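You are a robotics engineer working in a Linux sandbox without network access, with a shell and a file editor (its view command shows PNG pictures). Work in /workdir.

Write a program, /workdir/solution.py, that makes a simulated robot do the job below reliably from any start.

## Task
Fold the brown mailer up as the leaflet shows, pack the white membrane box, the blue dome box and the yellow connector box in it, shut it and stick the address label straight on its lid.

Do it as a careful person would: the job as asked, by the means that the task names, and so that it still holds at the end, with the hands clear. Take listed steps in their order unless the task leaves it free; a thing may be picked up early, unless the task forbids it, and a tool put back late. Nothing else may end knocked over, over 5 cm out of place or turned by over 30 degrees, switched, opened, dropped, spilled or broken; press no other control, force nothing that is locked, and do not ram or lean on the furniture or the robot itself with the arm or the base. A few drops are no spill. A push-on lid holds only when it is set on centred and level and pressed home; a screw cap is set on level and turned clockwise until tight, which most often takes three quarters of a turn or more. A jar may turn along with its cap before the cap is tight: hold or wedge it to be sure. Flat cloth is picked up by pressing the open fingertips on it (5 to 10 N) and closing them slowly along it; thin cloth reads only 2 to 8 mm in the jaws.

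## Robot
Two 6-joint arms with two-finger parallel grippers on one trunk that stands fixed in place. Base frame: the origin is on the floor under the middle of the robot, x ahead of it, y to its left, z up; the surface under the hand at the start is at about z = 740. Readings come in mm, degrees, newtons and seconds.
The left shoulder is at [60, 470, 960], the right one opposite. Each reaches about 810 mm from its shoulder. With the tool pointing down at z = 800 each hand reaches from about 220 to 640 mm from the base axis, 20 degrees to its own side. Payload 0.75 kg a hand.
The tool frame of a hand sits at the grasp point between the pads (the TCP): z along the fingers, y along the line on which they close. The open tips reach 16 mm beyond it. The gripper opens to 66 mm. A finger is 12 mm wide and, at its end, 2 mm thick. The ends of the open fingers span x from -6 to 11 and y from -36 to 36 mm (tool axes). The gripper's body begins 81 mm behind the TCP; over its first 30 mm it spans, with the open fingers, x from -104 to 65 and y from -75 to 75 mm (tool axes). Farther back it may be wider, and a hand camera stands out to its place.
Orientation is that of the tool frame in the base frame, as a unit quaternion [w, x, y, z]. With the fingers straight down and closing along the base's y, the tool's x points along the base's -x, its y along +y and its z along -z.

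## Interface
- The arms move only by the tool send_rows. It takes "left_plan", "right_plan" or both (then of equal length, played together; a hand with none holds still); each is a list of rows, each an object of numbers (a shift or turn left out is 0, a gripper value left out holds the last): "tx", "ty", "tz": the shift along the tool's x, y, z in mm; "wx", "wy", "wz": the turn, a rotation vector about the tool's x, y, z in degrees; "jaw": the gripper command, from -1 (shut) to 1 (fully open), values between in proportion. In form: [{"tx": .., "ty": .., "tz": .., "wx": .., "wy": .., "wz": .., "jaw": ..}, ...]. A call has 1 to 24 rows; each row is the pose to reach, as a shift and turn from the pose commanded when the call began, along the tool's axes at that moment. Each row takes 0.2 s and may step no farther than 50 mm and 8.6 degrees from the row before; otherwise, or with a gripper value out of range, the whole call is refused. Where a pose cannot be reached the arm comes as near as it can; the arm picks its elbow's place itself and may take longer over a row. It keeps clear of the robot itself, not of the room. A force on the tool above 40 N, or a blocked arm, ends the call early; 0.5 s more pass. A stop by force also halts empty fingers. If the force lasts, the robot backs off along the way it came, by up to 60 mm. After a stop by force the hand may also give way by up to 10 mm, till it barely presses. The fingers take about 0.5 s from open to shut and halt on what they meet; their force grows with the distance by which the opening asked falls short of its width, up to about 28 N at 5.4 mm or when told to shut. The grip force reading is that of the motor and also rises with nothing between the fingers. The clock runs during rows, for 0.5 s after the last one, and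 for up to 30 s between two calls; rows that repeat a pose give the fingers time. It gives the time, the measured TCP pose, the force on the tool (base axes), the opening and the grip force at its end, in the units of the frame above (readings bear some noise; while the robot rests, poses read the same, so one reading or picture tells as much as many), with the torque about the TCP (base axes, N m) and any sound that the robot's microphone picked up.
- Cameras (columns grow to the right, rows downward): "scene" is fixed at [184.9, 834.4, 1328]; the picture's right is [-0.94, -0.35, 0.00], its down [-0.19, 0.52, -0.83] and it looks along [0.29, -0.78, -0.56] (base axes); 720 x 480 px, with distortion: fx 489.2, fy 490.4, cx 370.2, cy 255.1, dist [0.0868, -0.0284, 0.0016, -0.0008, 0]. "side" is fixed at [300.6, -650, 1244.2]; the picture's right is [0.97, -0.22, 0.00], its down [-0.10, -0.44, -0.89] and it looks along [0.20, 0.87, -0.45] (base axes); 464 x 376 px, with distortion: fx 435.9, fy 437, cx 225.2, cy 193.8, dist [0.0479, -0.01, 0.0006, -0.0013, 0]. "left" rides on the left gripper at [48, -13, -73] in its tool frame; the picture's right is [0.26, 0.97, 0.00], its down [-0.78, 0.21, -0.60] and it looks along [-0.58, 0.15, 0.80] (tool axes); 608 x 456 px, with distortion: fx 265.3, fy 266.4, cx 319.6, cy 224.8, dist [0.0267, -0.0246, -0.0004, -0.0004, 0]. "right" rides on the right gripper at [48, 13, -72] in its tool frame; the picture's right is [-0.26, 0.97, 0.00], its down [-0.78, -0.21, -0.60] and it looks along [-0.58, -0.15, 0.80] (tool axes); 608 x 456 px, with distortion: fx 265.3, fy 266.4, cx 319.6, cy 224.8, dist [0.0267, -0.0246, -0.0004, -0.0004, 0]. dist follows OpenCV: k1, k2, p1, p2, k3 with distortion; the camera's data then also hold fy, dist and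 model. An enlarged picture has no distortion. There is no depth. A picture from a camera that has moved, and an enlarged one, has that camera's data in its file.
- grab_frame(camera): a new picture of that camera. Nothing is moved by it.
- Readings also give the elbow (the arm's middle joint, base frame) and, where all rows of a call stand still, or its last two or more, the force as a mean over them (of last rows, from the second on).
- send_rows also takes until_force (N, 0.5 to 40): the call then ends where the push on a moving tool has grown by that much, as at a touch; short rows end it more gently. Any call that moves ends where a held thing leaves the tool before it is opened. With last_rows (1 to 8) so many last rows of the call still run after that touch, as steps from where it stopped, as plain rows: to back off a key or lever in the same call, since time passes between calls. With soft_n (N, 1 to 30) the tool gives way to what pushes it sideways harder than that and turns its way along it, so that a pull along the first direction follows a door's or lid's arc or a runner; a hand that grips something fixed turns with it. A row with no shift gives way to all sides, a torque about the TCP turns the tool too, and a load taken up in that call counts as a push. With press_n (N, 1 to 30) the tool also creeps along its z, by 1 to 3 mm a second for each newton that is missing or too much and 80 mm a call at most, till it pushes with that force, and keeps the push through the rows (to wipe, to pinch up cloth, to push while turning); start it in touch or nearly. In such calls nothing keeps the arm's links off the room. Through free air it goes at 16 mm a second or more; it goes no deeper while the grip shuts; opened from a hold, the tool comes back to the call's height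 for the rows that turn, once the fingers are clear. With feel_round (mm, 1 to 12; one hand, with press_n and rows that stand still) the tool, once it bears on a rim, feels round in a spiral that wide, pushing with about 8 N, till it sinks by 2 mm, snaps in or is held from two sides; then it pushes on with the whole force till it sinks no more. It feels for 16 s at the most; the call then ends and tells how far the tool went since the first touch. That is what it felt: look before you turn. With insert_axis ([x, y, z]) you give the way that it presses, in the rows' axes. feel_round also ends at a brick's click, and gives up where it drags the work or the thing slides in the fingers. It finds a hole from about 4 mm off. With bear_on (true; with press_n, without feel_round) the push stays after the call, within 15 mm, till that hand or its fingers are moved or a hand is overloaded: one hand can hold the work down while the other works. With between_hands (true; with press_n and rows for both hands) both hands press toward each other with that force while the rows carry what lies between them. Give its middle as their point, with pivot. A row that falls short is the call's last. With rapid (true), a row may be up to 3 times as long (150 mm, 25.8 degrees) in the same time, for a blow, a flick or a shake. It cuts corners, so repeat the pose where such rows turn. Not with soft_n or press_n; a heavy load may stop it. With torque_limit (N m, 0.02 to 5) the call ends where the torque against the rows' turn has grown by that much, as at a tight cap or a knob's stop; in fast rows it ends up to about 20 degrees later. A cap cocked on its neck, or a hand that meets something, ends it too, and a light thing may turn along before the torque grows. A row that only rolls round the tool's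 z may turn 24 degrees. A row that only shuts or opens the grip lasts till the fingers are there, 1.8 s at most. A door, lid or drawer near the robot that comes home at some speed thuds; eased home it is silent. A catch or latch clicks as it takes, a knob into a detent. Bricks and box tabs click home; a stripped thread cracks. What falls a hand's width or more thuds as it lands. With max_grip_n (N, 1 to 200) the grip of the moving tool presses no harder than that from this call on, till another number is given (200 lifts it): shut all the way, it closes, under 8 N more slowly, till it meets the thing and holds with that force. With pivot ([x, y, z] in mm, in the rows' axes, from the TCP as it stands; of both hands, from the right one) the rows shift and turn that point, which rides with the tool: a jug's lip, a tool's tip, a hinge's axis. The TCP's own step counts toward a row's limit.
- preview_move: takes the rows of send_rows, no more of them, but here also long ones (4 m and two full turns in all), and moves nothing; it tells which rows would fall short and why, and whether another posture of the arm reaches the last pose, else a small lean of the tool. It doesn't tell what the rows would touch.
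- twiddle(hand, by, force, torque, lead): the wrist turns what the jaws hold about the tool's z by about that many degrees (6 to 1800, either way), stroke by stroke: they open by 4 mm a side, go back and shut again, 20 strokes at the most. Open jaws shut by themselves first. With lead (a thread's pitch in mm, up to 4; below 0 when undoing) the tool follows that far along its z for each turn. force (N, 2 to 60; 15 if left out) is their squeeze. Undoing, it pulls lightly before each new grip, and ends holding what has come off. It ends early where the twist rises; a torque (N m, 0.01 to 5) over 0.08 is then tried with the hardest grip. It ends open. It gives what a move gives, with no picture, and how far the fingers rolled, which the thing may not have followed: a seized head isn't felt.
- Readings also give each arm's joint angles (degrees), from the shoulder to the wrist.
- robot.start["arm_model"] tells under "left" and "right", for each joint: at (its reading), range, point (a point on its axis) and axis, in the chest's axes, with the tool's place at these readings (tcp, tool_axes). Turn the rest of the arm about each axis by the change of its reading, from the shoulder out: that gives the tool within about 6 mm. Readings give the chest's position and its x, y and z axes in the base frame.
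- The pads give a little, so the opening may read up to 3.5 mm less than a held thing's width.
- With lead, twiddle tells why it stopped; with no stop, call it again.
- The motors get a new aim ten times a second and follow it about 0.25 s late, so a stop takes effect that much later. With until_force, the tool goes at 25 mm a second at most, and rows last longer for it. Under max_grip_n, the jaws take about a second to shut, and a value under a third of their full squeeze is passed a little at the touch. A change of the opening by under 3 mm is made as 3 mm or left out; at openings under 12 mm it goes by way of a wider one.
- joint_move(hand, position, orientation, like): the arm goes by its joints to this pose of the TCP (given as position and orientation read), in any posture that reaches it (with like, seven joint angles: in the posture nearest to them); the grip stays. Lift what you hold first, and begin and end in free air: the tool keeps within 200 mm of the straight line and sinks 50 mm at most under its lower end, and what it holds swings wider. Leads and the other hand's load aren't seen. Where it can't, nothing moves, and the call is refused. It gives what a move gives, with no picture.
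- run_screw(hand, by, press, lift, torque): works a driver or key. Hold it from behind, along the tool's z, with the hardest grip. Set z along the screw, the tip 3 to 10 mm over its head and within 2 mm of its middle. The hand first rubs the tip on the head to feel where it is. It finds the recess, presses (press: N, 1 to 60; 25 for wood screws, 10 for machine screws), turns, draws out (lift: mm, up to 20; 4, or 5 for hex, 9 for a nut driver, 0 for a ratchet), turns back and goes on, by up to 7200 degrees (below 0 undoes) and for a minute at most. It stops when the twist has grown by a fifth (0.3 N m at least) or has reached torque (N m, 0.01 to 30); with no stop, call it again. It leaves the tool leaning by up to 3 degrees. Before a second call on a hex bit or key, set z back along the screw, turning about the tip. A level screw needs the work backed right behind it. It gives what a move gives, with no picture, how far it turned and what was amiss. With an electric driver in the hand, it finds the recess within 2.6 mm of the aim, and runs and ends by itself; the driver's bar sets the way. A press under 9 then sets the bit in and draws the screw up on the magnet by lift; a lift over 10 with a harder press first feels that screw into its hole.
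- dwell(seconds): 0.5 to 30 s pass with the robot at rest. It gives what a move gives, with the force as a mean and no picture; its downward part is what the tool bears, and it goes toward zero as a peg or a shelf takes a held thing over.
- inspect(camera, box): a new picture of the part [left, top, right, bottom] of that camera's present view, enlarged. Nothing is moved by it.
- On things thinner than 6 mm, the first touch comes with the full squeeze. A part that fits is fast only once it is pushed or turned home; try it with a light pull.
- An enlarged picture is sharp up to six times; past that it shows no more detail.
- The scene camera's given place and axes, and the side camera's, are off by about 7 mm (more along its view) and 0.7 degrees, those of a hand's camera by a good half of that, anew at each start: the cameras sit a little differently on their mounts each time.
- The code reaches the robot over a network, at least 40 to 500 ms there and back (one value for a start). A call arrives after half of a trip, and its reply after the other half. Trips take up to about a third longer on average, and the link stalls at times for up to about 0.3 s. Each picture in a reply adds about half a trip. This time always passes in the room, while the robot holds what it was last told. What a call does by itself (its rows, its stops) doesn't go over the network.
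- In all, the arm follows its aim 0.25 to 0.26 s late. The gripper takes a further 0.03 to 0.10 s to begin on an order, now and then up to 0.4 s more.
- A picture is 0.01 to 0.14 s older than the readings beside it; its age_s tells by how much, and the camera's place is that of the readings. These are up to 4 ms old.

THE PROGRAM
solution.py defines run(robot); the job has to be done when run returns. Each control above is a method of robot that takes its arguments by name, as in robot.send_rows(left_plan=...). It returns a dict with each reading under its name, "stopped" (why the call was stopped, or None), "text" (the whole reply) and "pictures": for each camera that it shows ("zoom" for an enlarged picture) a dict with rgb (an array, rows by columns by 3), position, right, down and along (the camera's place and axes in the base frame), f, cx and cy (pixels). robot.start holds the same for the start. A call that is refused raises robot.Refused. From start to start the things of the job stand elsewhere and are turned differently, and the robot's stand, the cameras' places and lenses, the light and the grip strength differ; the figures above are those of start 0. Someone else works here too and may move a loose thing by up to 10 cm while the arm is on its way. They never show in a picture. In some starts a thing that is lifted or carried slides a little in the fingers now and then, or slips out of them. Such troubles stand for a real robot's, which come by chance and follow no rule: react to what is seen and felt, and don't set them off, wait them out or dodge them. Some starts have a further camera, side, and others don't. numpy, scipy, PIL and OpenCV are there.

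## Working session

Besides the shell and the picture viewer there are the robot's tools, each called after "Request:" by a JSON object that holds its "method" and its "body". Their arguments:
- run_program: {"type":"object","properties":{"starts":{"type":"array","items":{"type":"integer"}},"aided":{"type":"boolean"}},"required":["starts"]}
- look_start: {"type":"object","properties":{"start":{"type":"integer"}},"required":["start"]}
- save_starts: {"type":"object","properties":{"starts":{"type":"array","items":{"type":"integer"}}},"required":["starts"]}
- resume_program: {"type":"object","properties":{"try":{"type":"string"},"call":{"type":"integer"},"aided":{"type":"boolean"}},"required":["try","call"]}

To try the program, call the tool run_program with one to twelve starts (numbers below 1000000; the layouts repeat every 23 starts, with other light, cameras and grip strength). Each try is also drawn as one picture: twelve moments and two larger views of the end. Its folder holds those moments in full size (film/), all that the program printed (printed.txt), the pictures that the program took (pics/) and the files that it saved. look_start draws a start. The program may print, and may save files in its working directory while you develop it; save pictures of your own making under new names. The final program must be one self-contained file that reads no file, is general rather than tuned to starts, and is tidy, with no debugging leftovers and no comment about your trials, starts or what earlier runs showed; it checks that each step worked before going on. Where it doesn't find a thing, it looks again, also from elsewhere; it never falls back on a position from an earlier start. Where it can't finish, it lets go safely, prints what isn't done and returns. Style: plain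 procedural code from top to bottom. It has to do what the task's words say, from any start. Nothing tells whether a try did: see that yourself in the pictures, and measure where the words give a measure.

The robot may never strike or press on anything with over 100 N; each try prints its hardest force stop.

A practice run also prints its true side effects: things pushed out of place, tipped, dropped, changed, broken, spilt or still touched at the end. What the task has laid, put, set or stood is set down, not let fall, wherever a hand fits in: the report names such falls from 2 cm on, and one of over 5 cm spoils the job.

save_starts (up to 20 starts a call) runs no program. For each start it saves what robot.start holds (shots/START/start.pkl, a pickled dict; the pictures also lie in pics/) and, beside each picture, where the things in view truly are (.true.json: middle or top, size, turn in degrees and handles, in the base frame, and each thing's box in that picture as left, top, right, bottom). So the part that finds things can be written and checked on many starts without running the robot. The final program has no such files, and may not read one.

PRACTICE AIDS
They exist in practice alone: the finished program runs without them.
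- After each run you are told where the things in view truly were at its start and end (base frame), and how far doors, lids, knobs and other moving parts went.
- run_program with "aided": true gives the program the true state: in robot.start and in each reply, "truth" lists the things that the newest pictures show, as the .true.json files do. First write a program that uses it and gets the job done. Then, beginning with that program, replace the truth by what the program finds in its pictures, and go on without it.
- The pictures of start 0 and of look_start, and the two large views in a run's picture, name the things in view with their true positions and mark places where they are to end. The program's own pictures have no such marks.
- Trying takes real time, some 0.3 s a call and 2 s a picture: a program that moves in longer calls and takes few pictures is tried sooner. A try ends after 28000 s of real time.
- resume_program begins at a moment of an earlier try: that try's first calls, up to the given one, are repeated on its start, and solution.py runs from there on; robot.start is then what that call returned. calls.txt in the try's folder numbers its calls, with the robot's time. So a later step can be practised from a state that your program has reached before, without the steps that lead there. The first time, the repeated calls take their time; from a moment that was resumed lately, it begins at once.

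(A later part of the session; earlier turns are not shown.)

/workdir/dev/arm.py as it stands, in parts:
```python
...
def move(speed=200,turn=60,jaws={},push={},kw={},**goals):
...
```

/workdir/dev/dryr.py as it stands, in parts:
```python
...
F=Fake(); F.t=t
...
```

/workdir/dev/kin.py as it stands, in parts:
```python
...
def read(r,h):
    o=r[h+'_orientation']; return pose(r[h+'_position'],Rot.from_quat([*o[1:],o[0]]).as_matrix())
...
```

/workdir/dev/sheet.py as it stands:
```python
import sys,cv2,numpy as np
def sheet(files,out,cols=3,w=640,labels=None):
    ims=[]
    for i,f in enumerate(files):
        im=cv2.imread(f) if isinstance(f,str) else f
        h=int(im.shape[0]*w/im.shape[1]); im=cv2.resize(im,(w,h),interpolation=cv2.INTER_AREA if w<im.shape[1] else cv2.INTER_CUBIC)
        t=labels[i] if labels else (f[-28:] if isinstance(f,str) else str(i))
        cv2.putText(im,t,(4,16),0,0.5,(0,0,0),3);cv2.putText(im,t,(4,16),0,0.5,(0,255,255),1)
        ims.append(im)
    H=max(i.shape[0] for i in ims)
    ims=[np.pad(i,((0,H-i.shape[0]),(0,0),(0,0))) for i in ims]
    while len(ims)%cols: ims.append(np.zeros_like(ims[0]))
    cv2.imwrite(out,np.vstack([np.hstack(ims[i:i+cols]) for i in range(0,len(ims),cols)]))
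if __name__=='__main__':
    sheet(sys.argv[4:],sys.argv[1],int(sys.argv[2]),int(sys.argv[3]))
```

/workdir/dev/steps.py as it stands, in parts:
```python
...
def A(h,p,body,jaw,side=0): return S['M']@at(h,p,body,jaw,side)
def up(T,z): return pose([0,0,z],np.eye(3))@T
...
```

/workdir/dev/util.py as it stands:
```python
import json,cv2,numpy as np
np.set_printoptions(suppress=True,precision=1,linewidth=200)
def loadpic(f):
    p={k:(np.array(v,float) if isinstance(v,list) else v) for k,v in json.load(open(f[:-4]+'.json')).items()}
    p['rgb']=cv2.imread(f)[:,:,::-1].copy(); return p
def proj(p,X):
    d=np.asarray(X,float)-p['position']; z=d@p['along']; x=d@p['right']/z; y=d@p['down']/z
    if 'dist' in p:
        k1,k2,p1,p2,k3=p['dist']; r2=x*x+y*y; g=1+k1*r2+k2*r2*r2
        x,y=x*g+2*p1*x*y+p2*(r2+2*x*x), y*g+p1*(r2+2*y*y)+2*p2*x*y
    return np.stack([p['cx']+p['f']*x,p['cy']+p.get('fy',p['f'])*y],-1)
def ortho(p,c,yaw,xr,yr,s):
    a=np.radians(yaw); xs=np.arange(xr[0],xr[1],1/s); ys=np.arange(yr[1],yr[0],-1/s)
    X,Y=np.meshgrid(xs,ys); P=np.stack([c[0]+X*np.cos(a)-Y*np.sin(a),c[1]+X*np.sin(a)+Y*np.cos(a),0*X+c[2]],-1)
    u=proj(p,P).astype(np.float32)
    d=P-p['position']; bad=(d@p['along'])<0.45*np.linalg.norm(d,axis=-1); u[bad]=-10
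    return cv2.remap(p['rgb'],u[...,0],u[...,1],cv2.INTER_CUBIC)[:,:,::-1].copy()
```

```bash
cd /workdir; cat solution.py; echo ------; cat dev/steps.py; echo ------; cat dev/lab.py
```

```text
import sys
sys.path.insert(0,'/workdir/dev')
from steps import *
@safe
def run(robot):
    resume(robot,'030_start12'); h='right'; g='left'; ang=S['ang']={'front':68,'back':61,'left inner':20,'right inner':20}
    S['M']=trueM()
    F=lambda a:G(g,'front',{'front':a},45,-51.5,-58)
    with quiet():
        move(left=[A(g,(150,40,130),(.8,0,.6),(0,-1,0)),up(F(78),70)],right=A(h,(160,30,100),(.47,-.08,1),(-1,0,0)),jaws={g:40})
        move(left=F(78),speed=80)
    move(left=F(90),jaws={g:0},turn=12,kw={'max_grip_n':200}); move(left=F(91),push={g:[0,0,-14]}); ang['front']=90; S['M']=trueM()
    ear(h,'back',61); ear(h,'front',90)
    def I(a,b,s=3,off=0): return S['M']@frames({'right outer':a,'right top':b})['right top']@at(h,(142.2+s,0,off),(1,-.17,0),(0,0,1))
    T=A(h,(203,0,4),(.2,-.17,1),(-1,0,0),-33)
    move(right=[up(T,60),T],jaws={h:66})
    move(right=I(0,82,4),jaws={h:0},speed=18); move(right=I(0,90),turn=20)
    move(right=I(0,115),turn=30)
    move(right=I(0,85),turn=40)
    move(right=[I(a,b) for a,b in ((20,70),(45,55),(70,40),(85,30))],speed=50,push={h:V(-2,0,0)}); ang['right outer']=88
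    move(right=I(45,50),push={h:[0,0,0]},speed=60); ang['right outer']=45; move(right=I(45,50,3,10),jaws={h:50}); move(right=back(I(45,50,3,10),60))
    look(130)
    U=lambda x,z,t=0,w=0:A(h,(x,0,z),(np.tan(np.radians(t)),-.17,1),(-1,0,0),w/2)
    move(right=[U(160,100),U(150,58)],jaws={h:0})
    for x,z,w in ((115,60,0),(95,63,10),(75,63,30),(60,62,52)): move(right=U(x,z,0,w),jaws={h:w},push={h:V(-1.5,0,0)},speed=40)
    move(right=U(58,58,22,50),jaws={h:50},speed=25,turn=30,push={h:V(0,0,-1)})
    for x,z,t,w in ((60,48,18,40),(61,38,12,37),(63,28,6,33),(68,18,0,28),(74,10,0,22)): move(right=U(x,z,t,w),jaws={h:w},speed=20,turn=20)
    hzoom(h)
    for w in (14,0): move(right=U(90-w/2,10,0,w),jaws={h:w},speed=20,push={h:[0,0,0]})
    dwell(1); hzoom(h); look(110)
    move(right=U(78,10,0,24),jaws={h:24}); dwell(.5)
------
from lab import *
def lift(h,x,y,az,r,flip,lean,top=42,N=10,Pz=20,Fi=1):
    d=min(62-r,14); x-=d*cs(az); y-=d*sn(az); w=d+r+4
    A=lambda z,t,w:Q(x,y,z+5*abs(sn(lean)),az,t,w,flip,lean)
    for k in range(3):
        S['quiet']=1
        move(**{h:[A(70,-3,w),A(12,-3,w)]},jaws={h:w},kw={'max_grip_n':N})
        move(**{h:A(2,-3,w)},speed=25)
        play({h:[A(2,-3,w)]*2},push={h:[0,0,-Pz]})
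        play({h:[A(2,-3,w-3)]*2},jaws={h:r-12},push={h:V(-Fi*cs(az),-Fi*sn(az),-Pz)})
        S['quiet']=0
        move(**{h:[A(2+2*sn(t),t,d*cs(t)+np.sqrt(r*r-(d*sn(t))**2)) for t in (top/3,top*2/3,top)]},turn=30)
        ok=S['r'][h+'_gripper_width']>r-6 or 'right_grip_force' not in S['r']
        play({h:[A(4,top,w-8),A(9,top,w-8)]},jaws={h:66},push={h:[0,0,0]})
        move(**{h:[A(35,top,66),A(80,0,66)]})
        S['M']=trueM()
        if ok: break
def hold(h,x,y,tilt=45,az=0,H=15,w=50):
    s=SIDE[h]; L=lambda z:P(s*x,y,z,90+s*(90-az),tilt,90+s*(90-az))
    move(**{h:[L(70),L(12)]},jaws={h:w})
    move(**{h:L(5)},speed=20); S['goal'][h]=tip(h); move(**{h:tip(h)},push={h:[0,0,-H]})
    S['M']=trueM()
def unhold(h):
    T=S['goal'][h]; play({h:[pose([0,0,z],np.eye(3))@T for z in (2,8)]},push={h:[0,0,0]})
    move(**{h:pose([0,0,70],np.eye(3))@T})
class quiet:
    def __enter__(s): S['quiet']=1
    def __exit__(s,*a): S['quiet']=0
from boxmodel import frames
def G(h,panel,ang,x,y,d,flip=-1,off=0,M=None):
    return (S['M'] if M is None else M)@frames(ang)[panel]@at(h,(x,y,off),(cs(d),sn(d),0),(0,0,flip))
def A(h,p,body,jaw,side=0): return S['M']@at(h,p,body,jaw,side)
def up(T,z): return pose([0,0,z],np.eye(3))@T
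def back(T,d): return T@pose([0,0,-d],np.eye(3))
def press(h,T,H=14,w=0):
    with quiet():
        move(**{h:[up(T,70),up(T,8)]},jaws={h:w},kw={'max_grip_n':200})
        move(**{h:T},speed=20); S['goal'][h]=tip(h)
    move(**{h:tip(h)},push={h:[0,0,-H]})
def look(w=200,z=30):
    for c in ('scene','side'):
        if c in S['cams']: zoom(c,W(0,20,z),w)
    a=angles()
    if a: log('   seen',a)
def shift(name,x,y,yaw,h='left'):
    t=thing(name); c=t['centre']; s=(t['yaw']+90)%180-90; T=pose([c[0],c[1],744],down(s)); U=pose([x,y,744.5],down(yaw))
    with quiet():
        move(**{h:[up(T,70),up(T,25)]},jaws={h:66},kw={'max_grip_n':15}); move(**{h:T},speed=50)
    play({h:[T]*5},jaws={h:t['size'][1]-12})
    move(**{h:[up(T,50),up(U,50),up(U,10),U]},speed=150)
    with quiet():
        play({h:[U]*2},jaws={h:66}); move(**{h:up(U,90)})
def ear(h,wall,a):
    s=1 if wall=='back' else -1; n=h+' '+wall+' ear'; U=lambda p:A(h,p,(.47,-.08,1),(-1,0,0))
    def E(e):
        F=frames({wall:a,'right '+wall+' ear':e})['right '+wall+' ear']
        return U((F@[122,s*63,-7,1])[:3]),1.3*V(*(F[:3,2]*[SIDE[h],1,1]))
    y=s*(60+37*cs(a))
    with quiet():
        move(**{h:[U((150,y,75)),U((150,y,14)),U((124,y,12))]},jaws={h:0},speed=120)
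        move(**{h:[E(e)[0] for e in (0,20,40,60)]},push={h:E(60)[1]},speed=60)
    move(**{h:[E(e)[0] for e in (80,100,122)]},push={h:E(120)[1]},speed=60); S['ang'][n]=60
    move(**{h:up(E(105)[0],45)},push={h:[0,0,0]})
------
import arm,pickle,time
from arm import *
from util import proj
np.set_printoptions(suppress=True,precision=1,linewidth=220,floatmode='fixed')
OUT=open('out.txt','w'); KEEP=open('states.pkl','wb')
def log(*a): print(*a,file=OUT,flush=True)
def thing(n): 
    for t in S['r']['truth']:
        if t['name']==n: return t
def trueM():
    m=thing('brown mailer'); return pose([*m['centre'][:2],740],rot('z',m['yaw']))
def angles():
    A={''.join(w[0] for w in t['name'].split()[2:]):t['now'] for t in S['r']['truth'] if 'now' in t}; old=S.setdefault('seen',{})
    new={k:v for k,v in A.items() if abs(v-old.get(k,0))>1.2}; old.update(new)
    return ' '.join(sorted('%s=%.0f'%kv for kv in new.items()))
def lowtip(h,T=None):
    T=tip(h) if T is None else T; y=T[:3,1]; w=S['r'][h+'_gripper_width']/2
    return T[:3,3]-np.sign(y[2])*y*w*(abs(y[2])>.2)
def state(tag=''):
    import traceback
    r=S['r']; m=thing('brown mailer'); I=np.linalg.inv(S['M']); ln=[f.lineno for f in traceback.extract_stack() if 'solution' in f.filename]
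    extra=[f'{k}: {str(v)[:90]}' for k,v in r.items() if not k.startswith(('left_','right_','chest','left joints','right joints','stops so')) and k not in('t','text','pictures','truth','arm_model') and v]
    f=lambda v:','.join('%.0f'%x for x in v)
    ms=m and f([*m['centre'],m['yaw'],m['tilt']])
    if not S.get('quiet') or extra: log('%.1f'%r['t'],ln[-1] if ln else '',tag,*[f"{h[0]}{','.join(S.get('fmt','%.0f')%x for x in (I@[*lowtip(h),1])[:3])} e{f((I@tip(h))[:3,3]-(I@S['goal'][h])[:3,3])} w{r[h+'_gripper_width']:.0f}/{r.get(h+'_grip_force',0):.0f} F{f(r.get(h+'_contact_force',[0])[-1:])}" for h in S.get('moved',HANDS)],ms if ms!=S.get('ms') else '',angles(),*extra)
    if not S.get('quiet'): S['ms']=ms
    pickle.dump((r['t'],{k:v for k,v in S.items() if k not in('robot','r','cams')}),KEEP); KEEP.flush()
def zoom(cam,X,w):
    p=S['cams'][cam]; u=proj(p,X); H,W=p['rgb'].shape[:2]; k=w*p['f']/np.linalg.norm(X-p['position'])
    r=S['robot'].inspect(camera=cam,box=[max(0,int(u[0]-k)),max(0,int(u[1]-k*H/W)),min(W,int(u[0]+k)),min(H,int(u[1]+k*H/W))])
    S['r']['truth']=r['truth']
def W(x,y,z): return (S['M']@[x,y,z,1])[:3]
def P(x,y,z,spin=0,tilt=0,az=0,fy=0):
    R=S['M'][:3,:3]@down(spin,tilt,az); return pose(W(x,y,z)-fy*R[:,1],R)
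OFFS={12:{'left':[0.23,-0.21,0.01,-0.18,0.48,3.49],'right':[1.44,0.20,-0.29,-2.36,-1.22,-2.68]}}
def begin(robot,s):
    S['robot']=robot;S['r']=robot.start;S['cams']=pickle.load(open(f'/workdir/shots/{s}/start.pkl','rb'))['pictures']
    S['off']={h:np.array(v) for h,v in OFFS[s].items()}; S['M']=trueM()
    for h in HANDS: jump(h,tip(h))
    arm.hook=state
def V(x,y,z): return S['M'][:3,:3]@[x,y,z]
def cs(a): return np.cos(np.radians(a))
def sn(a): return np.sin(np.radians(a))
def Q(x,y,z,az,tilt,w=66,flip=1,lean=0):
    "jaws in the plane of the lean; place of the lower finger's inner tip edge"
    R=S['M'][:3,:3]@down(az+90*flip,tilt,az)@rot('y',-lean); return pose(W(x,y,z)-flip*w/2*R[:,1],R)
def dwell(t):
    S['r']=S['robot'].dwell(seconds=t); state('dwell')
def hzoom(h,box=(100,120,540,450)):
    S['robot'].inspect(camera=h,box=list(box))
def resume(robot,run):
    S['robot']=robot;S['r']=robot.start;S['cams']=pickle.load(open(f'/workdir/shots/{run.split("start")[1]}/start.pkl','rb'))['pictures']
    f=open(f'/workdir/runs/{run}/states.pkl','rb'); A=[]
    while f.peek(1): A.append(pickle.load(f))
    t,st=min(A,key=lambda a:abs(a[0]-robot.start['t'])); S.update(st); S['quiet']=0; log('resumed',t,robot.start['t']); arm.hook=state
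def safe(f):
    def run(robot):
        try: f(robot)
        except Exception as e:
            import traceback; log('EXC',traceback.format_exc().split('\n')[-4:][0] if not isinstance(e,RuntimeError) else '',repr(e)[:300])
    return run
```

```bash
cd /workdir; cat dev/arm.py; echo ------; cat dev/kin.py; echo ------; cat dev/boxmodel.py
```

```text
from kin import *
HANDS=('left','right')
TIP=pose([4,0,16.5],np.eye(3)); UNTIP=np.linalg.inv(TIP)
DRAG=np.array([.12,.75,.52,.25,.3,.15])
S={'off':{h:np.zeros(6) for h in HANDS},'cmd':{},'goal':{},'way':{h:np.zeros(6) for h in HANDS},'bias':{h:np.zeros(6) for h in HANDS},'sounds':[],'push':{h:np.zeros(3) for h in HANDS}}
STIFF=np.array([43,265,227,78,37,10.4])
def sag(q):
    u,f=np.sin(np.radians(q[1]+UA)),np.sin(np.radians(q[1]+q[2]))
    return np.array([0,.75*u+.55*f,.6*f,0,0,0])
def lever(h,q):
    p=(fk(h,q)@TIP)[:3,3]
    return np.array([(fk(h,q+d)@TIP)[:3,3]-p for d in np.eye(6)*.01])/np.radians(10)
def tip(h):
    q=joints(S['r'],h); F=fk(h,q)
    T=fk(h,q+S['off'][h]); T[:3,3]+=np.array(S['r'][h+'_position'])-F[:3,3]
    return T@TIP
def jump(h,T):
    C=fk(h,ik(h,T@UNTIP)-S['off'][h]-sag(ik(h,T@UNTIP)))
    S['r']=S['robot'].joint_move(hand=h,position=list(C[:3,3]),orientation=quat(C[:3,:3]))
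    S['cmd'][h]=C; S['goal'][h]=T
def span(A,B,speed,turn):
    return max(np.linalg.norm(B[:3,3]-A[:3,3])/speed,np.linalg.norm(rv(A[:3,:3].T@B[:3,:3]))/turn)
def play(paths,jaws={},push={},**kw):
    n=max(len(p) for p in paths.values()); cmds={}
    for h,path in paths.items():
        path=path+[path[-1]]*(n-len(path)); q=joints(S['r'],h); cmds[h]=[]; way=S['way'][h]
        F0=S['push'][h]; F1=S['push'][h]=np.array(push.get(h,F0),float)
        for k,T in enumerate(path):
            qn=ik(h,T@UNTIP,q)-S['off'][h]
            way=np.clip(way+(qn-q)/.12,-1,1); q=qn
            cmds[h].append(fk(h,q-sag(q)+DRAG*way+np.degrees(lever(h,q)@(F0+(F1-F0)*(k+1)/n)/STIFF)))
        S['way'][h]=way; S['goal'][h]=path[-1]
    was={h:S['r'][h+'_gripper_width'] for h in HANDS}
    for i in range(0,n,24):
        plans={}; far=False
        for h in cmds:
            part=cmds[h][i:i+24]
            plans[h+'_plan']=[row(S['cmd'][h],C,np.interp(i+k+1,[0,n],[was[h],jaws[h]])/33-1 if h in jaws else None) for k,C in enumerate(part)]
            far|=max(span(A,B,49,8.5) for A,B in zip([S['cmd'][h]]+part,part))>1
            S['cmd'][h]=part[-1]
        S['r']=S['robot'].send_rows(**plans,**kw,**({'rapid':True} if far else {}))
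        S['moved']=list(cmds); hook()
        if S['r']['stopped'] or any('out of reach' in k for k in S['r']): raise RuntimeError('stop')
def hook(): pass
def move(speed=200,turn=60,jaws={},push={},kw={},**goals):
    goals={h:[S['goal'][h]]+(list(g) if isinstance(g,list) else [g]) for h,g in goals.items()}
    times={h:np.cumsum([0]+[span(A,B,speed,turn)+1e-6 for A,B in zip(g,g[1:])]) for h,g in goals.items()}
    n=int(np.ceil(max(t[-1] for t in times.values())/.2)); paths={}
    for h,g in goals.items():
        at=np.interp(np.arange(1,n+1)/n*times[h][-1],times[h],np.arange(len(g)))
        paths[h]=[mix(g[min(int(a),len(g)-2)],g[min(int(a),len(g)-2)+1],a-min(int(a),len(g)-2)) for a in at]
    play(paths,jaws,push,**kw)
------
import numpy as np
from scipy.spatial.transform import Rotation as Rot
SHOULDER={'left':np.array([60.,470,960]),'right':np.array([60.,-470,960])}
SIDE={'left':-1,'right':1}
def rot(axis,deg):
    axis={'x':[1,0,0],'y':[0,1,0],'z':[0,0,1]}[axis] if isinstance(axis,str) else axis
    return Rot.from_rotvec(np.radians(deg)*np.asarray(axis,float)/np.linalg.norm(axis)).as_matrix()
def rv(R): return Rot.from_matrix(R).as_rotvec(degrees=True)
def unrv(v): return Rot.from_rotvec(v,degrees=True).as_matrix()
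def pose(p,R):
    T=np.eye(4);T[:3,:3]=R;T[:3,3]=p;return T
TOOL0=rot('y',90)
UP=np.hypot(59.55,300); UA=np.degrees(np.arctan2(59.55,300))
def fk(h,q):
    s=SIDE[h]; R=rot('z',s*q[0])@rot('y',q[1]); p=SHOULDER[h]+R@[59.55,0,300]
    R=R@rot('y',q[2]-90); p=p+R@[300,0,0]
    R=R@rot('x',s*q[3])@rot('y',q[4])@rot('x',s*q[5])
    return pose(p+R@[199.8,0,0],R@TOOL0)
def ik(h,T,near=None):
    s=SIDE[h]; w=T[:3,3]-199.8*T[:3,2]-SHOULDER[h]
    a=np.degrees(np.arctan2(w[1],w[0])); d=min(np.linalg.norm(w),UP+300-1e-6)
    lean=np.degrees(np.arctan2(np.hypot(w[0],w[1]),w[2]))
    q1=lean-np.degrees(np.arccos((UP*UP+d*d-9e4)/(2*UP*d)))-UA
    q2=180-np.degrees(np.arccos((UP*UP+9e4-d*d)/(600*UP)))+UA
    W=(rot('z',a)@rot('y',q1+q2-90)).T@T[:3,:3]@TOOL0.T
    e=Rot.from_matrix(W).as_euler('XYX',degrees=True)
    q=np.array([s*a,q1,q2,s*e[0],e[1],s*e[2]])
    if near is not None:
        for i in (3,5): q[i]=near[i]+(q[i]-near[i]+180)%360-180
    return q
def read(r,h):
    o=r[h+'_orientation']; return pose(r[h+'_position'],Rot.from_quat([*o[1:],o[0]]).as_matrix())
def joints(r,h): return np.delete(np.array(r[h+'_joint angles']),2)
def down(spin=0,tilt=0,az=0):
    "fingers down, turned by spin about the vertical, then leant so that they point toward az"
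    return rot([np.sin(np.radians(az)),-np.cos(np.radians(az)),0],tilt)@rot('z',spin)@rot('y',180)
def quat(R):
    q=Rot.from_matrix(R).as_quat(); return [float(v) for v in (q[3],*q[:3])]
def mix(A,B,f):
    return pose(A[:3,3]+f*(B[:3,3]-A[:3,3]),A[:3,:3]@unrv(f*rv(A[:3,:3].T@B[:3,:3])))
def row(C,T,jaw=None):
    D=np.linalg.inv(C)@T
    r=dict(zip(('tx','ty','tz','wx','wy','wz'),map(float,[*D[:3,3],*rv(D[:3,:3])])))
    if jaw is not None: r['jaw']=float(jaw)
    return r
def unit(v): return np.asarray(v,float)/np.linalg.norm(v)
def at(h,p,body,jaw,side=0):
    "mailer-frame pose, written for the right hand and mirrored for the left"
    z=-unit(body); y=unit(jaw-z*(z@jaw)); T=pose(np.array(p,float)-side*y,np.c_[np.cross(y,z),y,z])
    return T if h=='right' else np.diag([-1,1,1,1])@T@np.diag([1,-1,1,1])
def cs(a): return np.cos(np.radians(a))
def sn(a): return np.sin(np.radians(a))
def sph(az,tilt): return np.array([cs(az)*sn(tilt),sn(az)*sn(tilt),cs(tilt)])
------
from kin import *
def mirror(P): return [(-x,y) for x,y in P[::-1]]
def both(P): return P+mirror(P)
PANELS={'base':(None,None,None,both([(93.2,-48.5),(93.2,48.5)])),
 'front':('base',(0,-48.5),(-1,0),both([(89.8,-97.5),(89.8,-48.5)])),
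 'back':('base',(0,48.5),(1,0),both([(89.8,48.5),(89.8,97.5)])),
 'lid':('back',(0,97.5),(1,0),both([(82,97.5),(82,191)])),
 'tuck':('lid',(0,191),(1,0),both([(77,191),(77,211),(76,217),(72,225),(64,231),(57,232.6)]))}
for n,(par,x,P) in {'front ear':('front',89.8,[(89.8,-95.5),(108.5,-94.5),(133.5,-79.5),(133.5,-55.5),(130,-51),(89.8,-51)]),
 'back ear':('back',89.8,[(89.8,51),(130,51),(133.5,55.5),(133.5,78.5),(108.5,94),(89.8,95)]),
 'wing':('lid',82,[(82,100),(88,101),(94,104),(103,112),(113,126),(121,139.5),(121,169.5),(82,183.5)]),
 'outer':('base',93.2,[(93.2,-49.7),(142.2,-49.7),(142.2,49.7),(93.2,49.7)]),
 'top':('outer',142.2,[(142.2,-45.7),(149,-45.7),(149,45.7),(142.2,45.7)]),
 'inner':('top',149,[(149,-45.7),(195,-42.7),(195,42.7),(149,45.7)])}.items():
    for h,s in SIDE.items():
        PANELS[h+' '+n]=(par if par in PANELS else h+' '+par,(s*x,0),(0,-s),P if s>0 else mirror(P))
def frames(ang):
    F={'base':pose([0,0,1.5],np.eye(3))}
    for n,(par,p,a,_) in PANELS.items():
        if par:
            R=rot([*a,0],ang.get(n,0)); p=np.array([*p,0.]); F[n]=F[par]@pose(p-R@p,R)
    return F
```

```bash
cd /workdir; cat dev/dryr.py; echo -----; cat dev/dry.py; echo -----; cat dev/geo.py; echo -----; cat dev/last.sh; echo ----; cat runs/031_start12/solution.py; echo; cat runs/033_start12/out.txt | tail -30
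```

```text
"dry run from a resume point: dryr.py run call"
import sys,pickle,re
run,call=sys.argv[1:3]; sys.argv[1]=run.split('start')[1]
src=open('/workdir/dev/dry.py').read().split('import solution')[0]; exec(src)
t=[float(l.split()[1]) for l in open(f'/workdir/runs/{run}/calls.txt') if l.split()[0]==call][0]
f=open(f'/workdir/runs/{run}/states.pkl','rb'); A=[]
while f.peek(1): A.append(pickle.load(f))
st=min(A,key=lambda a:abs(a[0]-t))[1]
F=Fake(); F.t=t
for h in SIDE: F.c[h]=st['cmd'][h]; F.q[h]=ik(h,F.c[h])
for th in F.start['truth']:
    if th['name']=='brown mailer': th['centre']=list(st['M'][:3,3]); th['yaw']=rv(st['M'][:3,:3])[2]
F.start={**F.start,**F.rep()}
import solution
solution.run(F); print('time',round(F.t)); print(*[l for l in open('out.txt') if 'EXC' in l])
-----
"dry run of solution.py on a perfect robot: clearances and limits only"
import sys,os,pickle
sys.path[:0]=['/workdir/dev','/workdir']; os.chdir('/workdir/tmp')
from geo import *
import truths
s=int(sys.argv[1])
SEEN=set()
class Fake:
    def __init__(self):
        self.start=pickle.load(open(f'/workdir/shots/{s}/start.pkl','rb')); self.start['truth']=list(truths.truth(s).values())
        self.q={h:joints(self.start,h) for h in SIDE}; self.c={h:fk(h,self.q[h]) for h in SIDE}; self.w={h:66 for h in SIDE}; self.t=0;self.n=0
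    def rep(self):
        r={'t':self.t,'truth':self.start['truth'],'stopped':None,'text':''}
        for h in SIDE:
            r[h+'_joint angles']=list(np.insert(self.q[h],2,0)); r[h+'_position']=fk(h,self.q[h])[:3,3]; r[h+'_gripper_width']=self.w[h]
        return r
    def check(self,W):
        import traceback
        ln=[f.lineno for f in traceback.extract_stack() if 'solution' in f.filename]
        bad=[f'{w[0]} {w[2]}-{w[3]} {w[1]:.0f}' for w in W.values() if w[1]<(30 if w[2]=="joint" else 8)]
        bad=[b for b in bad if b not in SEEN]; SEEN.update(bad)
        if bad: print('line',ln,*bad,sep=' | ')
    def joint_move(self,hand,position,orientation,**k):
        self.c[hand]=read({'h_position':position,'h_orientation':orientation},'h'); self.q[hand]=ik(hand,self.c[hand]); self.t+=2; return self.rep()
    def send_rows(self,**k):
        import arm
        H=[h for h in SIDE if h+'_plan' in k]; c0=dict(self.c); W={}; n=len(k[H[0]+'_plan'])
        for i in range(n):
            for h in H:
                r=k[h+'_plan'][i]; self.c[h]=c0[h]@pose([r['tx'],r['ty'],r['tz']],unrv([r['wx'],r['wy'],r['wz']]))
                q=ik(h,self.c[h],self.q[h]); q=q+arm.sag(q)-np.degrees(arm.lever(h,q)@arm.S['push'][h]/arm.STIFF); self.q[h]=np.clip(self.q[h],q-arm.DRAG,q+arm.DRAG)
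                if 'jaw' in r: self.w[h]=33*(r['jaw']+1)
            if (n-1-i)%2==0:
              for j,w in enumerate(report({h:self.q[h]+arm.S['off'][h] for h in SIDE},self.w,card(arm.S['M'],arm.S.get('ang',{})))):
                if j not in W or w[1]<W[j][1]: W[j]=w
        self.check(W); self.t+=.2*n+.6; return self.rep()
    def inspect(self,**k): return self.rep()
    def grab_frame(self,**k): return self.rep()
    def dwell(self,seconds): self.t+=seconds; return self.rep()
import solution
f=Fake(); solution.run(f); print('time',round(f.t))
-----
"offline clearance model"
from kin import *
from scipy.spatial import ConvexHull
import itertools
def box(x,y,z): return np.array(list(itertools.product(x,y,z)),float)
def hull(V,step=8):
    H=ConvexHull(V); pts=[]
    for s in H.simplices:
        a,b,c=V[s]; n=int(max(np.linalg.norm(a-b),np.linalg.norm(a-c),np.linalg.norm(b-c))/step)+1
        pts+=[a+(b-a)*i/n+(c-a)*j/n for i in range(n+1) for j in range(n+1-i)]
    pts=np.array(pts); _,i=np.unique(np.round(pts/step*1.3),axis=0,return_index=True)
    return dict(V=V,eq=np.unique(H.equations.round(5),axis=0),pts=np.r_[V,pts[i]],tri=H.simplices)
FING={s:hull(np.r_[box((-1,9),(0,2*s),(16.5,)),box((-20,29),(3*s,27*s),(-50,)),box((-18,18),(5*s,27*s),(-72,))],5) for s in (1,-1)}
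BODY={'rail':hull(np.r_[box((-25,20),(-75,75),(-72,-96)),box((35,),(-20,20),(-92,-96))]),'motor':hull(box((-38,18),(-17,17),(-96,-132))),
 'd405':hull(np.r_[box((-105,),(-23,23),(-95,)),box((-114,),(-23,23),(-117,)),box((-70,),(-23,23),(-135,)),box((-40,),(-15,15),(-112,-132))]),'wrist':hull(box((-32,28),(-30,30),(-132,-222)),12)}
CAM={h:hull(box((47,67),(s*3,s*23),(-72,-94))) for h,s in SIDE.items()}
FORE=hull(box((0,320),(-32,32),(-22,22)),20)
def parts(h,q,w):
    T=fk(h,q); P={k:(v,T) for k,v in BODY.items()}; P['cam']=(CAM[h],T)
    for s in (1,-1): P['f%+d'%s]=(FING[s],T@pose([0,s*w/2,0],np.eye(3)))
    R=rot('z',SIDE[h]*q[0])@rot('y',q[1]); P['fore']=(FORE,pose(SHOULDER[h]+R@[59.55,0,300],R@rot('y',q[2]-90)))
    return P
def d1(a,b):
    D=np.linalg.inv(b[1])@a[1]; p=a[0]['pts']@D[:3,:3].T+D[:3,3]; e=b[0]['eq']
    return (p@e[:,:3].T+e[:,3]).max(1).min()
def gap(A,B):
    best=(1e9,'','')
    for n,a in A.items():
        ca=a[1][:3,:3]@a[0]['V'].mean(0)+a[1][:3,3]; ra=np.linalg.norm(a[0]['V']-a[0]['V'].mean(0),axis=1).max()
        for m,b in B.items():
            cb=b[1][:3,:3]@b[0]['V'].mean(0)+b[1][:3,3]; rb=np.linalg.norm(b[0]['V']-b[0]['V'].mean(0),axis=1).max()
            if np.linalg.norm(ca-cb)-ra-rb>min(best[0],60): continue
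            d=d1(a,b) if rb>300 else min(d1(a,b),d1(b,a))
            if d<best[0]: best=(d,n,m)
    return best
PLAT={'platform':(hull(box((-300,170),(-600,600),(795,833)),400),np.eye(4))}
TABLE={'table':(hull(box((200,900),(-600,600),(700,740)),400),np.eye(4))}
def report(qs,ws,extra={}):
    P={h:parts(h,qs[h],ws[h]) for h in qs}; out=[]
    if len(P)==2: out.append(('hands',*gap(P['left'],P['right'])))
    for h in P:
        out.append((h,*gap(P[h],PLAT))); out.append((h,*gap({k:v for k,v in P[h].items() if k[0:2] not in('f+','f-')},{**TABLE,**extra})))
        q=qs[h]; out.append((h,min(70-q[1],q[2]-11,175-abs(q[3]),126-q[4],abs(q[4]),175-abs(q[5]))*2,'joint',str(q.round())))
    return out
from boxmodel import PANELS,frames
CARD={n:hull(np.array([(x,y,z) for x,y in v[3] for z in (-1.5,1.5)]),10) for n,v in PANELS.items()}
def card(M,ang): return {n:(CARD[n],M@F) for n,F in frames(ang).items()}
-----
d=$(ls -d /workdir/runs/*/ | tail -1); cd $d; awk 'NR==FNR{if($4!="inspect"&&$4!="grab_frame")c[$2]=$1;next}{if($1 in c)$1="#"c[$1];print}' calls.txt out.txt | tail -n ${1:-100} | cut -c1-220
f=$(ls pics/*.png 2>/dev/null| grep -v 000_ | tail -${4:-12}); [ -n "$f" ] && python3 /workdir/dev/sheet.py /workdir/tmp/a.png ${2:-3} ${3:-450} $f
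----
import sys
sys.path.insert(0,'/workdir/dev')
from steps import *
def ear(h,wall,a):
    s=1 if wall=='back' else -1; n=h+' '+wall+' ear'
    def E(e):
        F=frames({wall:a,'right '+wall+' ear':e})['right '+wall+' ear']
        return A(h,(F@[122,s*63,-7,1])[:3],(.47,-.08,1),(-1,0,0)),1.3*V(*(F[:3,2]*[SIDE[h],1,1]))
    T=E(-22)[0]; move(**{h:[back(T,70),T]},jaws={h:0})
    move(**{h:[E(e)[0] for e in (0,20,40,60)]},push={h:E(60)[1]},speed=60)
    move(**{h:[E(e)[0] for e in (80,100)]},push={h:E(100)[1]},speed=60)
    move(**{h:[E(e)[0] for e in (120,)]},push={h:E(120)[1]},speed=60); S['ang'][n]=60
    hzoom(h,(0,0,608,456))
    move(**{h:up(E(105)[0],45)},push={h:[0,0,0]})
@safe
def run(robot):
    resume(robot,'030_start12'); h='right'; ang=S['ang']={'front':68,'back':61,'left inner':20,'right inner':20}
    S['M']=trueM()
    move(left=A('left',(170,20,130),(.4,-.2,1),(-1,0,0)),right=A(h,(160,30,100),(.47,-.08,1),(-1,0,0)))
    press('left',A('left',(35,-8,3),(.4,-.1,1),(-1,0,0)))
    ear(h,'back',61); ear(h,'front',68); look(130)
    def I(a,c,s=12,off=0): return S['M']@frames({'right outer':a,'right inner':c})['right inner']@at(h,(149+s,0,off),(1,-.17,0),(0,0,1))
    move(right=[up(I(0,78,10,-22),60),I(0,78,10,-22)],jaws={h:58})
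    move(right=I(0,78),jaws={h:0},speed=18)
    for a,c in ((20,60),(45,40),(70,15),(88,0)): ang['right outer']=a; move(right=I(a,c),speed=40,push={h:V(-1.5*sn(a),0,1.5*cs(a))})
    look(130)
    move(right=I(50,35),push={h:[0,0,0]},speed=60); ang['right outer']=45; move(right=I(50,35),jaws={h:30}); move(right=up(I(50,35),55)); look(130)

resumed 186.0 186.0
187.1 8  r58,1,64 e-0,1,2 w0/15 F1  fw=59 rbe=107 rfe=110 riw=51 row=101 rwt=10
188.9 9  r80,-0,67 e-4,0,2 w52/1 F0  rbe=88 rfe=88 riw=70 row=88 rwt=13
190.4 10  r105,2,40 e1,-1,-0 w50/1 F-0  rbe=84 rfe=85 riw=86 row=83
191.6 12  r98,2,37 e0,-1,1 w40/0 F2  riw=101
193.0 12  r93,1,34 e-4,-0,3 w37/1 F6  rbe=90 rfe=88 riw=109 row=88 rwt=9
194.5 12  r75,0,33 e-5,-0,6 w34/2 F7  riw=116 rwt=13
196.3 12  r75,1,31 e-7,1,13 w31/11 F16  bw=54 rbe=91 rfe=90 riw=114 row=90 rwt=20
197.5 12  r75,1,29 e-10,1,19 w30/16 F24  rwt=23
199.1 14  r78,1,28 e-12,1,18 w26/19 F12  bw=56 rbe=88 rfe=88 riw=115 row=88 rwt=29
200.2 14 dwell r79,1,27 e-11,1,17 w25/19 F12  rwt=30
200.9 14  r80,2,27 e-10,2,17 w23/16 F20  riw=117
202.0 14 dwell r80,2,26 e-10,2,16 w22/18 F18  bw=58 rwt=34
202.7 14  r80,2,25 e-10,2,15 w21/16 F16  rbe=90 row=90 rwt=37
203.8 14 dwell r81,2,23 e-9,2,13 w19/17 F16  rfe=90 rwt=40
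205.1 16  r82,-2,15 e-8,-2,5 w25/2 F4 360,27,741,-89,0 bw=59 riw=120
206.2 16 dwell r83,-2,14 e-7,-2,4 w25/2 F5  
207.3 16  r90,-1,100 e0,-1,0 w66/0 F-2  rbe=65 rfe=65 riw=71 row=51 rwt=19
```

View /workdir/start0/pics/000_scene.png

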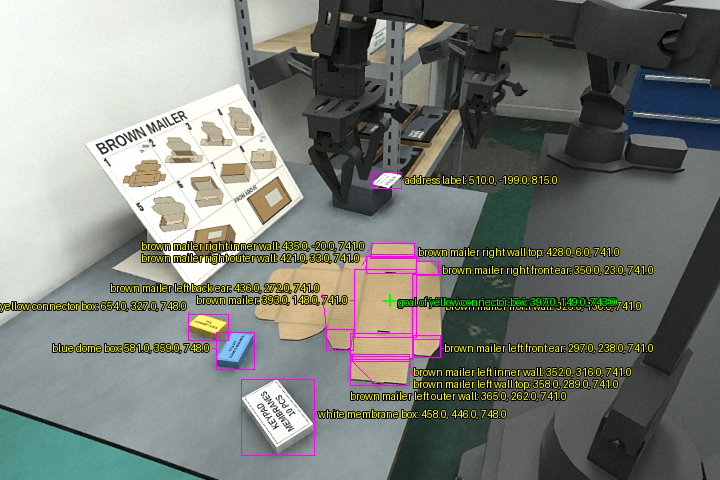

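```bash
cd /workdir; python3 - <<'E'
s=open('solution.py').read()
s=s.replace("move(left=[A(g,(150,40,130),(.8,0,.6),(0,-1,0)),up(F(78),70)]","move(left=[A(g,(170,20,130),(.4,-.2,1),(-1,0,0)),up(F(78),70)]")
s=s.replace("45,-51.5,-58)","45,-51.5,-65)")
open('solution.py','w').write(s)
E
python3 dev/dryr.py 030_start12 120
```

```text
line | [11] | left joint-[ 55.0  31.0 115.0  36.0   9.0 -72.0] 17
line | [12] | left joint-[ 53.0  32.0 113.0  39.0  14.0 -75.0] 28
line | [13] | right rail-right wing 7
line | [20] | hands d405-wrist 1 | right joint-[ 61.0  55.0  54.0 -20.0  89.0  63.0] 30
line | [25] | hands d405-rail 4
time 201
```

```bash
cd /workdir; sed -i 's/45,-51.5,-65)/62,-51.5,-68)/' solution.py; python3 dev/dryr.py 030_start12 120
```

```text
line | [11] | left joint-[ 55.0  30.0 116.0  20.0  10.0 -57.0] 20
line | [12] | left joint-[ 53.0  30.0 114.0  29.0  15.0 -65.0] 30
line | [13] | right rail-right wing 7
line | [20] | hands d405-wrist 7 | right joint-[ 61.0  55.0  54.0 -20.0  89.0  63.0] 30
time 201
```

Request:
{"method": "resume_program", "body": {"try": "030_start12", "call": 120, "aided": true}}

```text
start 12: the program ran to its end; ended at 197 s after 34 calls; force stops 1, the hardest at 46 N; side effects: pk box is still touched; pk box front is still touched; pk box right inner is still touched; picture: runs/034_start12/film.png
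truly, at the start (base frame, mm): brown mailer middle [395.0, 18.0, 741.0], turned -88.0 degrees; white membrane box middle [310.0, 208.0, 748.0], turned -102.0 degrees; brown mailer inside top [399.0, 18.0, 743.0], turned -88.0 degrees; blue dome box middle [494.0, 276.0, 748.0], turned -14.0 degrees; yellow connector box middle [623.0, 177.0, 748.0], turned -95.0 degrees; address label middle [299.0, -358.0, 815.0], turned -80.0 degrees; brown mailer right front ear middle [328.0, -95.0, 741.0], turned to -0.0 degrees (shut 90.0, open 0.0); brown mailer right outer wall middle [400.0, -100.0, 741.0], turned to -0.0 degrees (shut 90.0, open 0.0); brown mailer right wall top middle [401.0, -128.0, 741.0], turned to 0.0 degrees (shut 90.0, open 0.0); brown mailer right inner wall middle [402.0, -155.0, 741.0], turned to 0.0 degrees (shut 90.0, open 0.0); brown mailer front wall middle [322.0, 15.0, 741.0], turned to 0.0 degrees (shut 90.0, open 0.0); brown mailer right back ear middle [471.0, -90.0, 741.0], turned to 0.0 degrees (shut 90.0, open 0.0); brown mailer back wall middle [468.0, 21.0, 741.0], turned to -0.0 degrees (shut 90.0, open 0.0); brown mailer left inner wall middle [388.0, 191.0, 741.0], turned to 0.0 degrees (shut 90.0, open 0.0); brown mailer left wall top middle [389.0, 164.0, 741.0], turned to 0.0 degrees (shut 90.0, open 0.0); brown mailer right lid wing middle [544.0, -76.0, 741.0], turned to 0.0 degrees (shut 90.0, open 0.0)
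truly, at the end (base frame, mm): brown mailer middle [366.0, 29.0, 741.0], turned -89.0 degrees; white membrane box middle [329.0, 422.0, 748.0], turned -180.0 degrees; brown mailer inside top [370.0, 29.0, 743.0], turned -89.0 degrees; blue dome box middle [515.0, 199.0, 748.0], turned -10.0 degrees; yellow connector box middle [623.0, 177.0, 748.0], turned -95.0 degrees; address label middle [299.0, -358.0, 815.0], turned -80.0 degrees; brown mailer right inner wall middle [367.0, -63.0, 792.0], turned to 84.2 degrees (shut 90.0, open 0.0); brown mailer left front ear middle [316.0, 139.0, 765.0], turned to 0.3 degrees (shut 90.0, open 0.0); brown mailer right wall top middle [367.0, -87.0, 788.0], turned to 32.9 degrees (shut 90.0, open 0.0); brown mailer right front ear middle [340.0, -62.0, 764.0], turned to 87.6 degrees (shut 90.0, open 0.0); brown mailer right outer wall middle [367.0, -76.0, 763.0], turned to 62.1 degrees (shut 90.0, open 0.0); brown mailer front wall middle [318.0, 28.0, 766.0], turned to 91.0 degrees (shut 90.0, open 0.0); brown mailer left outer wall middle [364.0, 147.0, 742.0], turned to 0.9 degrees (shut 90.0, open 0.0); brown mailer right back ear middle [425.0, -58.0, 771.0], turned to 94.7 degrees (shut 90.0, open 0.0); brown mailer left wall top middle [363.0, 175.0, 742.0], turned to 0.6 degrees (shut 90.0, open 0.0); brown mailer back wall middle [435.0, 30.0, 754.0], turned to 31.1 degrees (shut 90.0, open 0.0)
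truly, parts that move: brown mailer right front ear turns from 90 (shut) to 0 (open) degrees: -0 at the start, -0 to 123.5 on the way, 87.6 at the end; brown mailer right outer wall turns from 90 (shut) to 0 (open) degrees: -0 at the start, -0.1 to 62.8 on the way, 62.1 at the end; brown mailer right wall top turns from 90 (shut) to 0 (open) degrees: 0 at the start, 0 to 49.7 on the way, 32.9 at the end; brown mailer right inner wall turns from 90 (shut) to 0 (open) degrees: 0 at the start, 0 to 106.8 on the way, 84.2 at the end; brown mailer front wall turns from 90 (shut) to 0 (open) degrees: 0 at the start, 0 to 91.2 on the way, 91 at the end; brown mailer right back ear turns from 90 (shut) to 0 (open) degrees: 0 at the start, 0 to 109.7 on the way, 94.7 at the end; brown mailer back wall turns from 90 (shut) to 0 (open) degrees: -0 at the start, -0 to 61.2 on the way, 31.1 at the end; brown mailer left inner wall turns from 90 (shut) to 0 (open) degrees: 0 at the start, 0 to 19.5 on the way, 19.4 at the end
```

```bash
cd /workdir; bash dev/last.sh
```

```text
resumed 151.5 151.5
#123 12 l-60,-48,5 e2,1,0 w2/20 F3 362,26,742,-89,0 fw=89
#124 12 l-61,-48,5 e1,1,0 w2/20 F17 362,26,741,-89,0 fw=90
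#127 13 r80,30,29 e2,2,-0 w0/16 F2 362,26,742,-89,0 rbe=110
#128 13 r90,28,73 e2,1,-2 w0/16 F-2 rbe=54
#131 13 r79,-20,15 e1,-2,-1 w0/15 F2 rfe=124
#132 13 r90,-17,59 e1,-2,-2 w0/16 F-3 rfe=63
#133 16 r171,-1,9 e1,0,-1 w66/0 F2 rfe=61
#134 17 r147,3,7 e4,3,1 w2/14 F7 362,27,741,-89,0 riw=75 rwt=7
#135 17 r146,3,7 e4,3,2 w2/14 F5 riw=84
#136 18 r143,3,6 e3,3,3 w2/14 F6 rfe=63 riw=107
#137 19 r146,3,6 e4,3,2 w2/14 F1 362,27,742,-89,0 rfe=61 riw=83 rwt=2
#138 20 r116,19,48 e21,19,-4 w3/15 F1 371,32,743,-85,1 fw=89 low=2 rbe=55 rfe=84 riw=25 row=42 rwt=50
#139 21 r132,5,39 e4,5,-0 w2/13 F-2 365,29,742,-89,0 fw=91 rbe=54 rfe=85 riw=35 row=32 rwt=29
#140 21 r118,-1,39 e1,-1,0 w50/0 F0 rfe=84 riw=40 row=25
#141 21 r112,-9,98 e-1,1,1 w50/0 F-2
#144 24 r145,3,62 e-5,3,4 w0/16 F2
#145 25 r110,-4,61 e-5,-4,1 w0/16 F1 365,29,741,-89,0 riw=66 row=31 rwt=36
#146 25 r97,-2,64 e-3,-2,1 w10/0 F1 rbe=58 rfe=85 riw=70 row=39 rwt=39
#147 25 r86,-1,65 e-4,-1,2 w29/0 F2 rbe=77 rfe=87 row=55 rwt=38
#148 25 r82,-1,64 e-4,-1,2 w52/0 F1 rbe=54 rfe=84 riw=64 row=32 rwt=35
#149 26 r97,-1,55 e-7,-4,15 w49/0 F14 rbe=64 riw=76 row=35 rwt=40
#150 27 r82,-1,56 e-15,-3,21 w39/0 F21 rbe=83 rfe=86 riw=79 row=52 rwt=37
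#151 27 r78,-1,56 e-19,-3,26 w39/0 F23 bw=33 rbe=87 row=55
#152 27 r56,-2,56 e-23,-2,30 w31/0 F25 rbe=96 row=63
#153 27 r60,-1,54 e-22,-1,36 w27/0 F31 bw=32 low=1 rbe=94 riw=81 row=61
#154 27 r60,-1,54 e-25,-1,44 w25/0 F11 366,29,741,-89,0 rbe=95 rfe=88 riw=84 row=63 rwt=33 stopped: stopped in row 3 (right hand): the force on the tool passed its limit at 46 N (the reading stopped in row 3 (right hand)
EXC  RuntimeError('stop')
```

```bash
cd /workdir; cat runs/033_start12/solution.py; tail -8 runs/033_start12/calls.txt; echo; cat runs/032_start12/solution.py | tail -12; cat runs/032_start12/out.txt
```

```text
import sys
sys.path.insert(0,'/workdir/dev')
from steps import *
@safe
def run(robot):
    resume(robot,'032_start12'); h='right'; ang=S['ang']
    U=lambda x,z,t=0,w=0:A(h,(x,0,z),(np.tan(np.radians(t)),-.17,1),(-1,0,0),w/2)
    move(right=U(58,62,-5),speed=30,turn=30,push={h:V(-1,0,0)})
    move(right=U(58,62,-5,52),jaws={h:52},speed=25)
    move(right=U(58,58,22,50),jaws={h:50},speed=25,turn=30,push={h:V(0,0,-1)})
    look(110)
    for x,z,t,w in ((60,48,18,40),(61,38,12,37),(63,28,6,33),(68,18,0,28),(74,10,0,22)): move(right=U(x,z,t,w),jaws={h:w},speed=20,turn=20)
    hzoom(h)
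    for w in (14,8,0): move(right=U(90-w/2,10,0,w),jaws={h:w},speed=20,push={h:[0,0,0]}); dwell(.5)
    hzoom(h)
    move(right=U(78,10,0,24),jaws={h:24}); dwell(.5); move(right=U(70,100,0,40),jaws={h:66}); look(110)
162 202.7 s send_rows
163 203.8 s dwell
164 203.8 s inspect
165 205.1 s send_rows
166 206.2 s dwell
167 207.3 s send_rows
168 207.4 s inspect
169 207.5 s inspect

    look(130)
    move(right=I(50,35),push={h:[0,0,0]},speed=60); ang['right outer']=45; move(right=I(50,35),jaws={h:30}); move(right=up(I(50,35),45))
    U=lambda x,z,t=0,w=0:A(h,(x,0,z),(np.tan(np.radians(t)),-.17,1),(-1,0,0),w/2)
    move(right=[U(170,100),U(168,55)],jaws={h:0})
    for x,z in ((140,55),(115,60),(95,62),(80,62),(68,58),(62,50)): move(right=U(x,z,10),push={h:V(-2,0,0)},speed=40)
    look(110)
    move(right=U(62,50,12,46),jaws={h:46},speed=20,push={h:V(0,0,-2)})
    for x,z,t,w in ((62,40,8,42),(63,30,4,38),(66,20,0,32),(70,10,0,28)): move(right=U(x,z,t,w),jaws={h:w},speed=20)
    look(110); hzoom(h)
    for w in (20,14,10,0): move(right=U(90-w/2,10,0,w),jaws={h:w},speed=20,push={h:[0,0,0]}); dwell(.5)
    hzoom(h)
    move(right=U(70,10,0,40),jaws={h:40}); move(right=U(70,100,0,40)); look(110)
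resumed 158.1 158.1
12  r79,28,30 e0,-1,1 w0/16 F1 360,27,741,-89,0 rbe=110
13  r89,26,74 e1,-1,-1 w0/16 F-1  bw=57 rbe=54
12  r78,-29,25 e-1,-4,-1 w0/16 F1  fw=67 rfe=121
13  r90,-23,71 e1,0,-1 w0/15 F-2  fw=63 rfe=60
19  r204,-2,3 e2,-2,-2 w58/0 F1  
20  r154,6,16 e0,6,3 w4/5 F6 360,28,741,-88,0 riw=64 rwt=6
21  r93,3,72 e-0,3,3 w4/4 F4 360,28,741,-89,0 bw=53 fw=61 rbe=85 rfe=86 riw=14 row=84 rwt=-1
22 look r93,3,72 e-0,3,3 w4/4 F4  
23  r131,4,56 e1,4,-1 w3/3 F-2  rbe=56 rfe=61 riw=35 row=45 rwt=2
23  r131,-0,55 e1,-0,-1 w30/0 F-2  rbe=54 riw=30 row=40
23  r129,1,102 e-1,1,0 w30/0 F-3  
25  r171,-1,54 e3,-1,-1 w0/15 F2  
26  r136,-4,56 e-4,-4,1 w0/15 F-1  rbe=58 riw=42 row=46 rwt=5
26  r112,-1,61 e-3,-1,1 w0/15 F2  rbe=72 rfe=75 riw=40 row=65
26  r93,-1,64 e-2,-1,2 w0/15 F2  rbe=85 rfe=86 riw=37 row=84
26  r78,-1,64 e-2,-1,2 w0/15 F2  rbe=100 rfe=103 row=96
26  r66,0,60 e-2,0,2 w0/15 F3  rbe=110 rfe=116 riw=49 row=103 rwt=11
26  r56,1,55 e-6,1,5 w0/16 F4  fw=58 rbe=115 rfe=123 riw=60 row=105 rwt=18
27 look r56,1,55 e-6,1,5 w0/16 F4  
28  r98,1,54 e-9,-1,14 w46/0 F10  bw=55 rbe=69 rfe=70 riw=91 row=59 rwt=22
29  r74,1,58 e-9,0,21 w43/1 F26  rbe=73 rfe=72 riw=94 row=62 rwt=19
29  r65,1,57 e-17,1,28 w40/0 F27  rbe=86 rfe=80 row=74 rwt=18
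29  r57,1,54 e-25,1,34 w30/0 F28  rbe=102 rfe=88 riw=92 row=88
29  r51,1,51 e-33,1,41 w25/0 F30  bw=59 rbe=112 rfe=103 row=97
30 look r51,1,51 e-33,1,41 w25/0 F30  
31  r54,1,51 e-36,1,41 w20/0 F23  
31 dwell r55,1,51 e-35,1,41 w20/0 F23  rbe=110 rfe=101
31  r58,1,50 e-32,1,40 w11/0 F27  bw=62 rbe=112 rfe=106 riw=94 row=98
31 dwell r58,1,49 e-32,1,39 w11/0 F27  riw=95
31  r58,1,49 e-32,1,39 w12/0 F31  rbe=110 rfe=104 riw=97
31 dwell r61,1,48 e-29,1,38 w8/0 F31  bw=63 rwt=19
31  r64,1,46 e-26,1,36 w0/15 F28  rbe=105 rfe=102 riw=99 row=97 rwt=21
31 dwell r71,-0,30 e-19,-0,20 w0/17 F15  rbe=89 rfe=89 riw=123 row=90 rwt=29
33  r64,-4,31 e-26,-4,21 w35/0 F16 357,16,741,-89,0 riw=121 rwt=30
33  r91,1,100 e1,1,0 w40/0 F-2 347,-3,741,-92,0 bw=61 rbe=67 riw=67 rwt=12
33 look r91,1,100 e1,1,0 w40/0 F-2  
```

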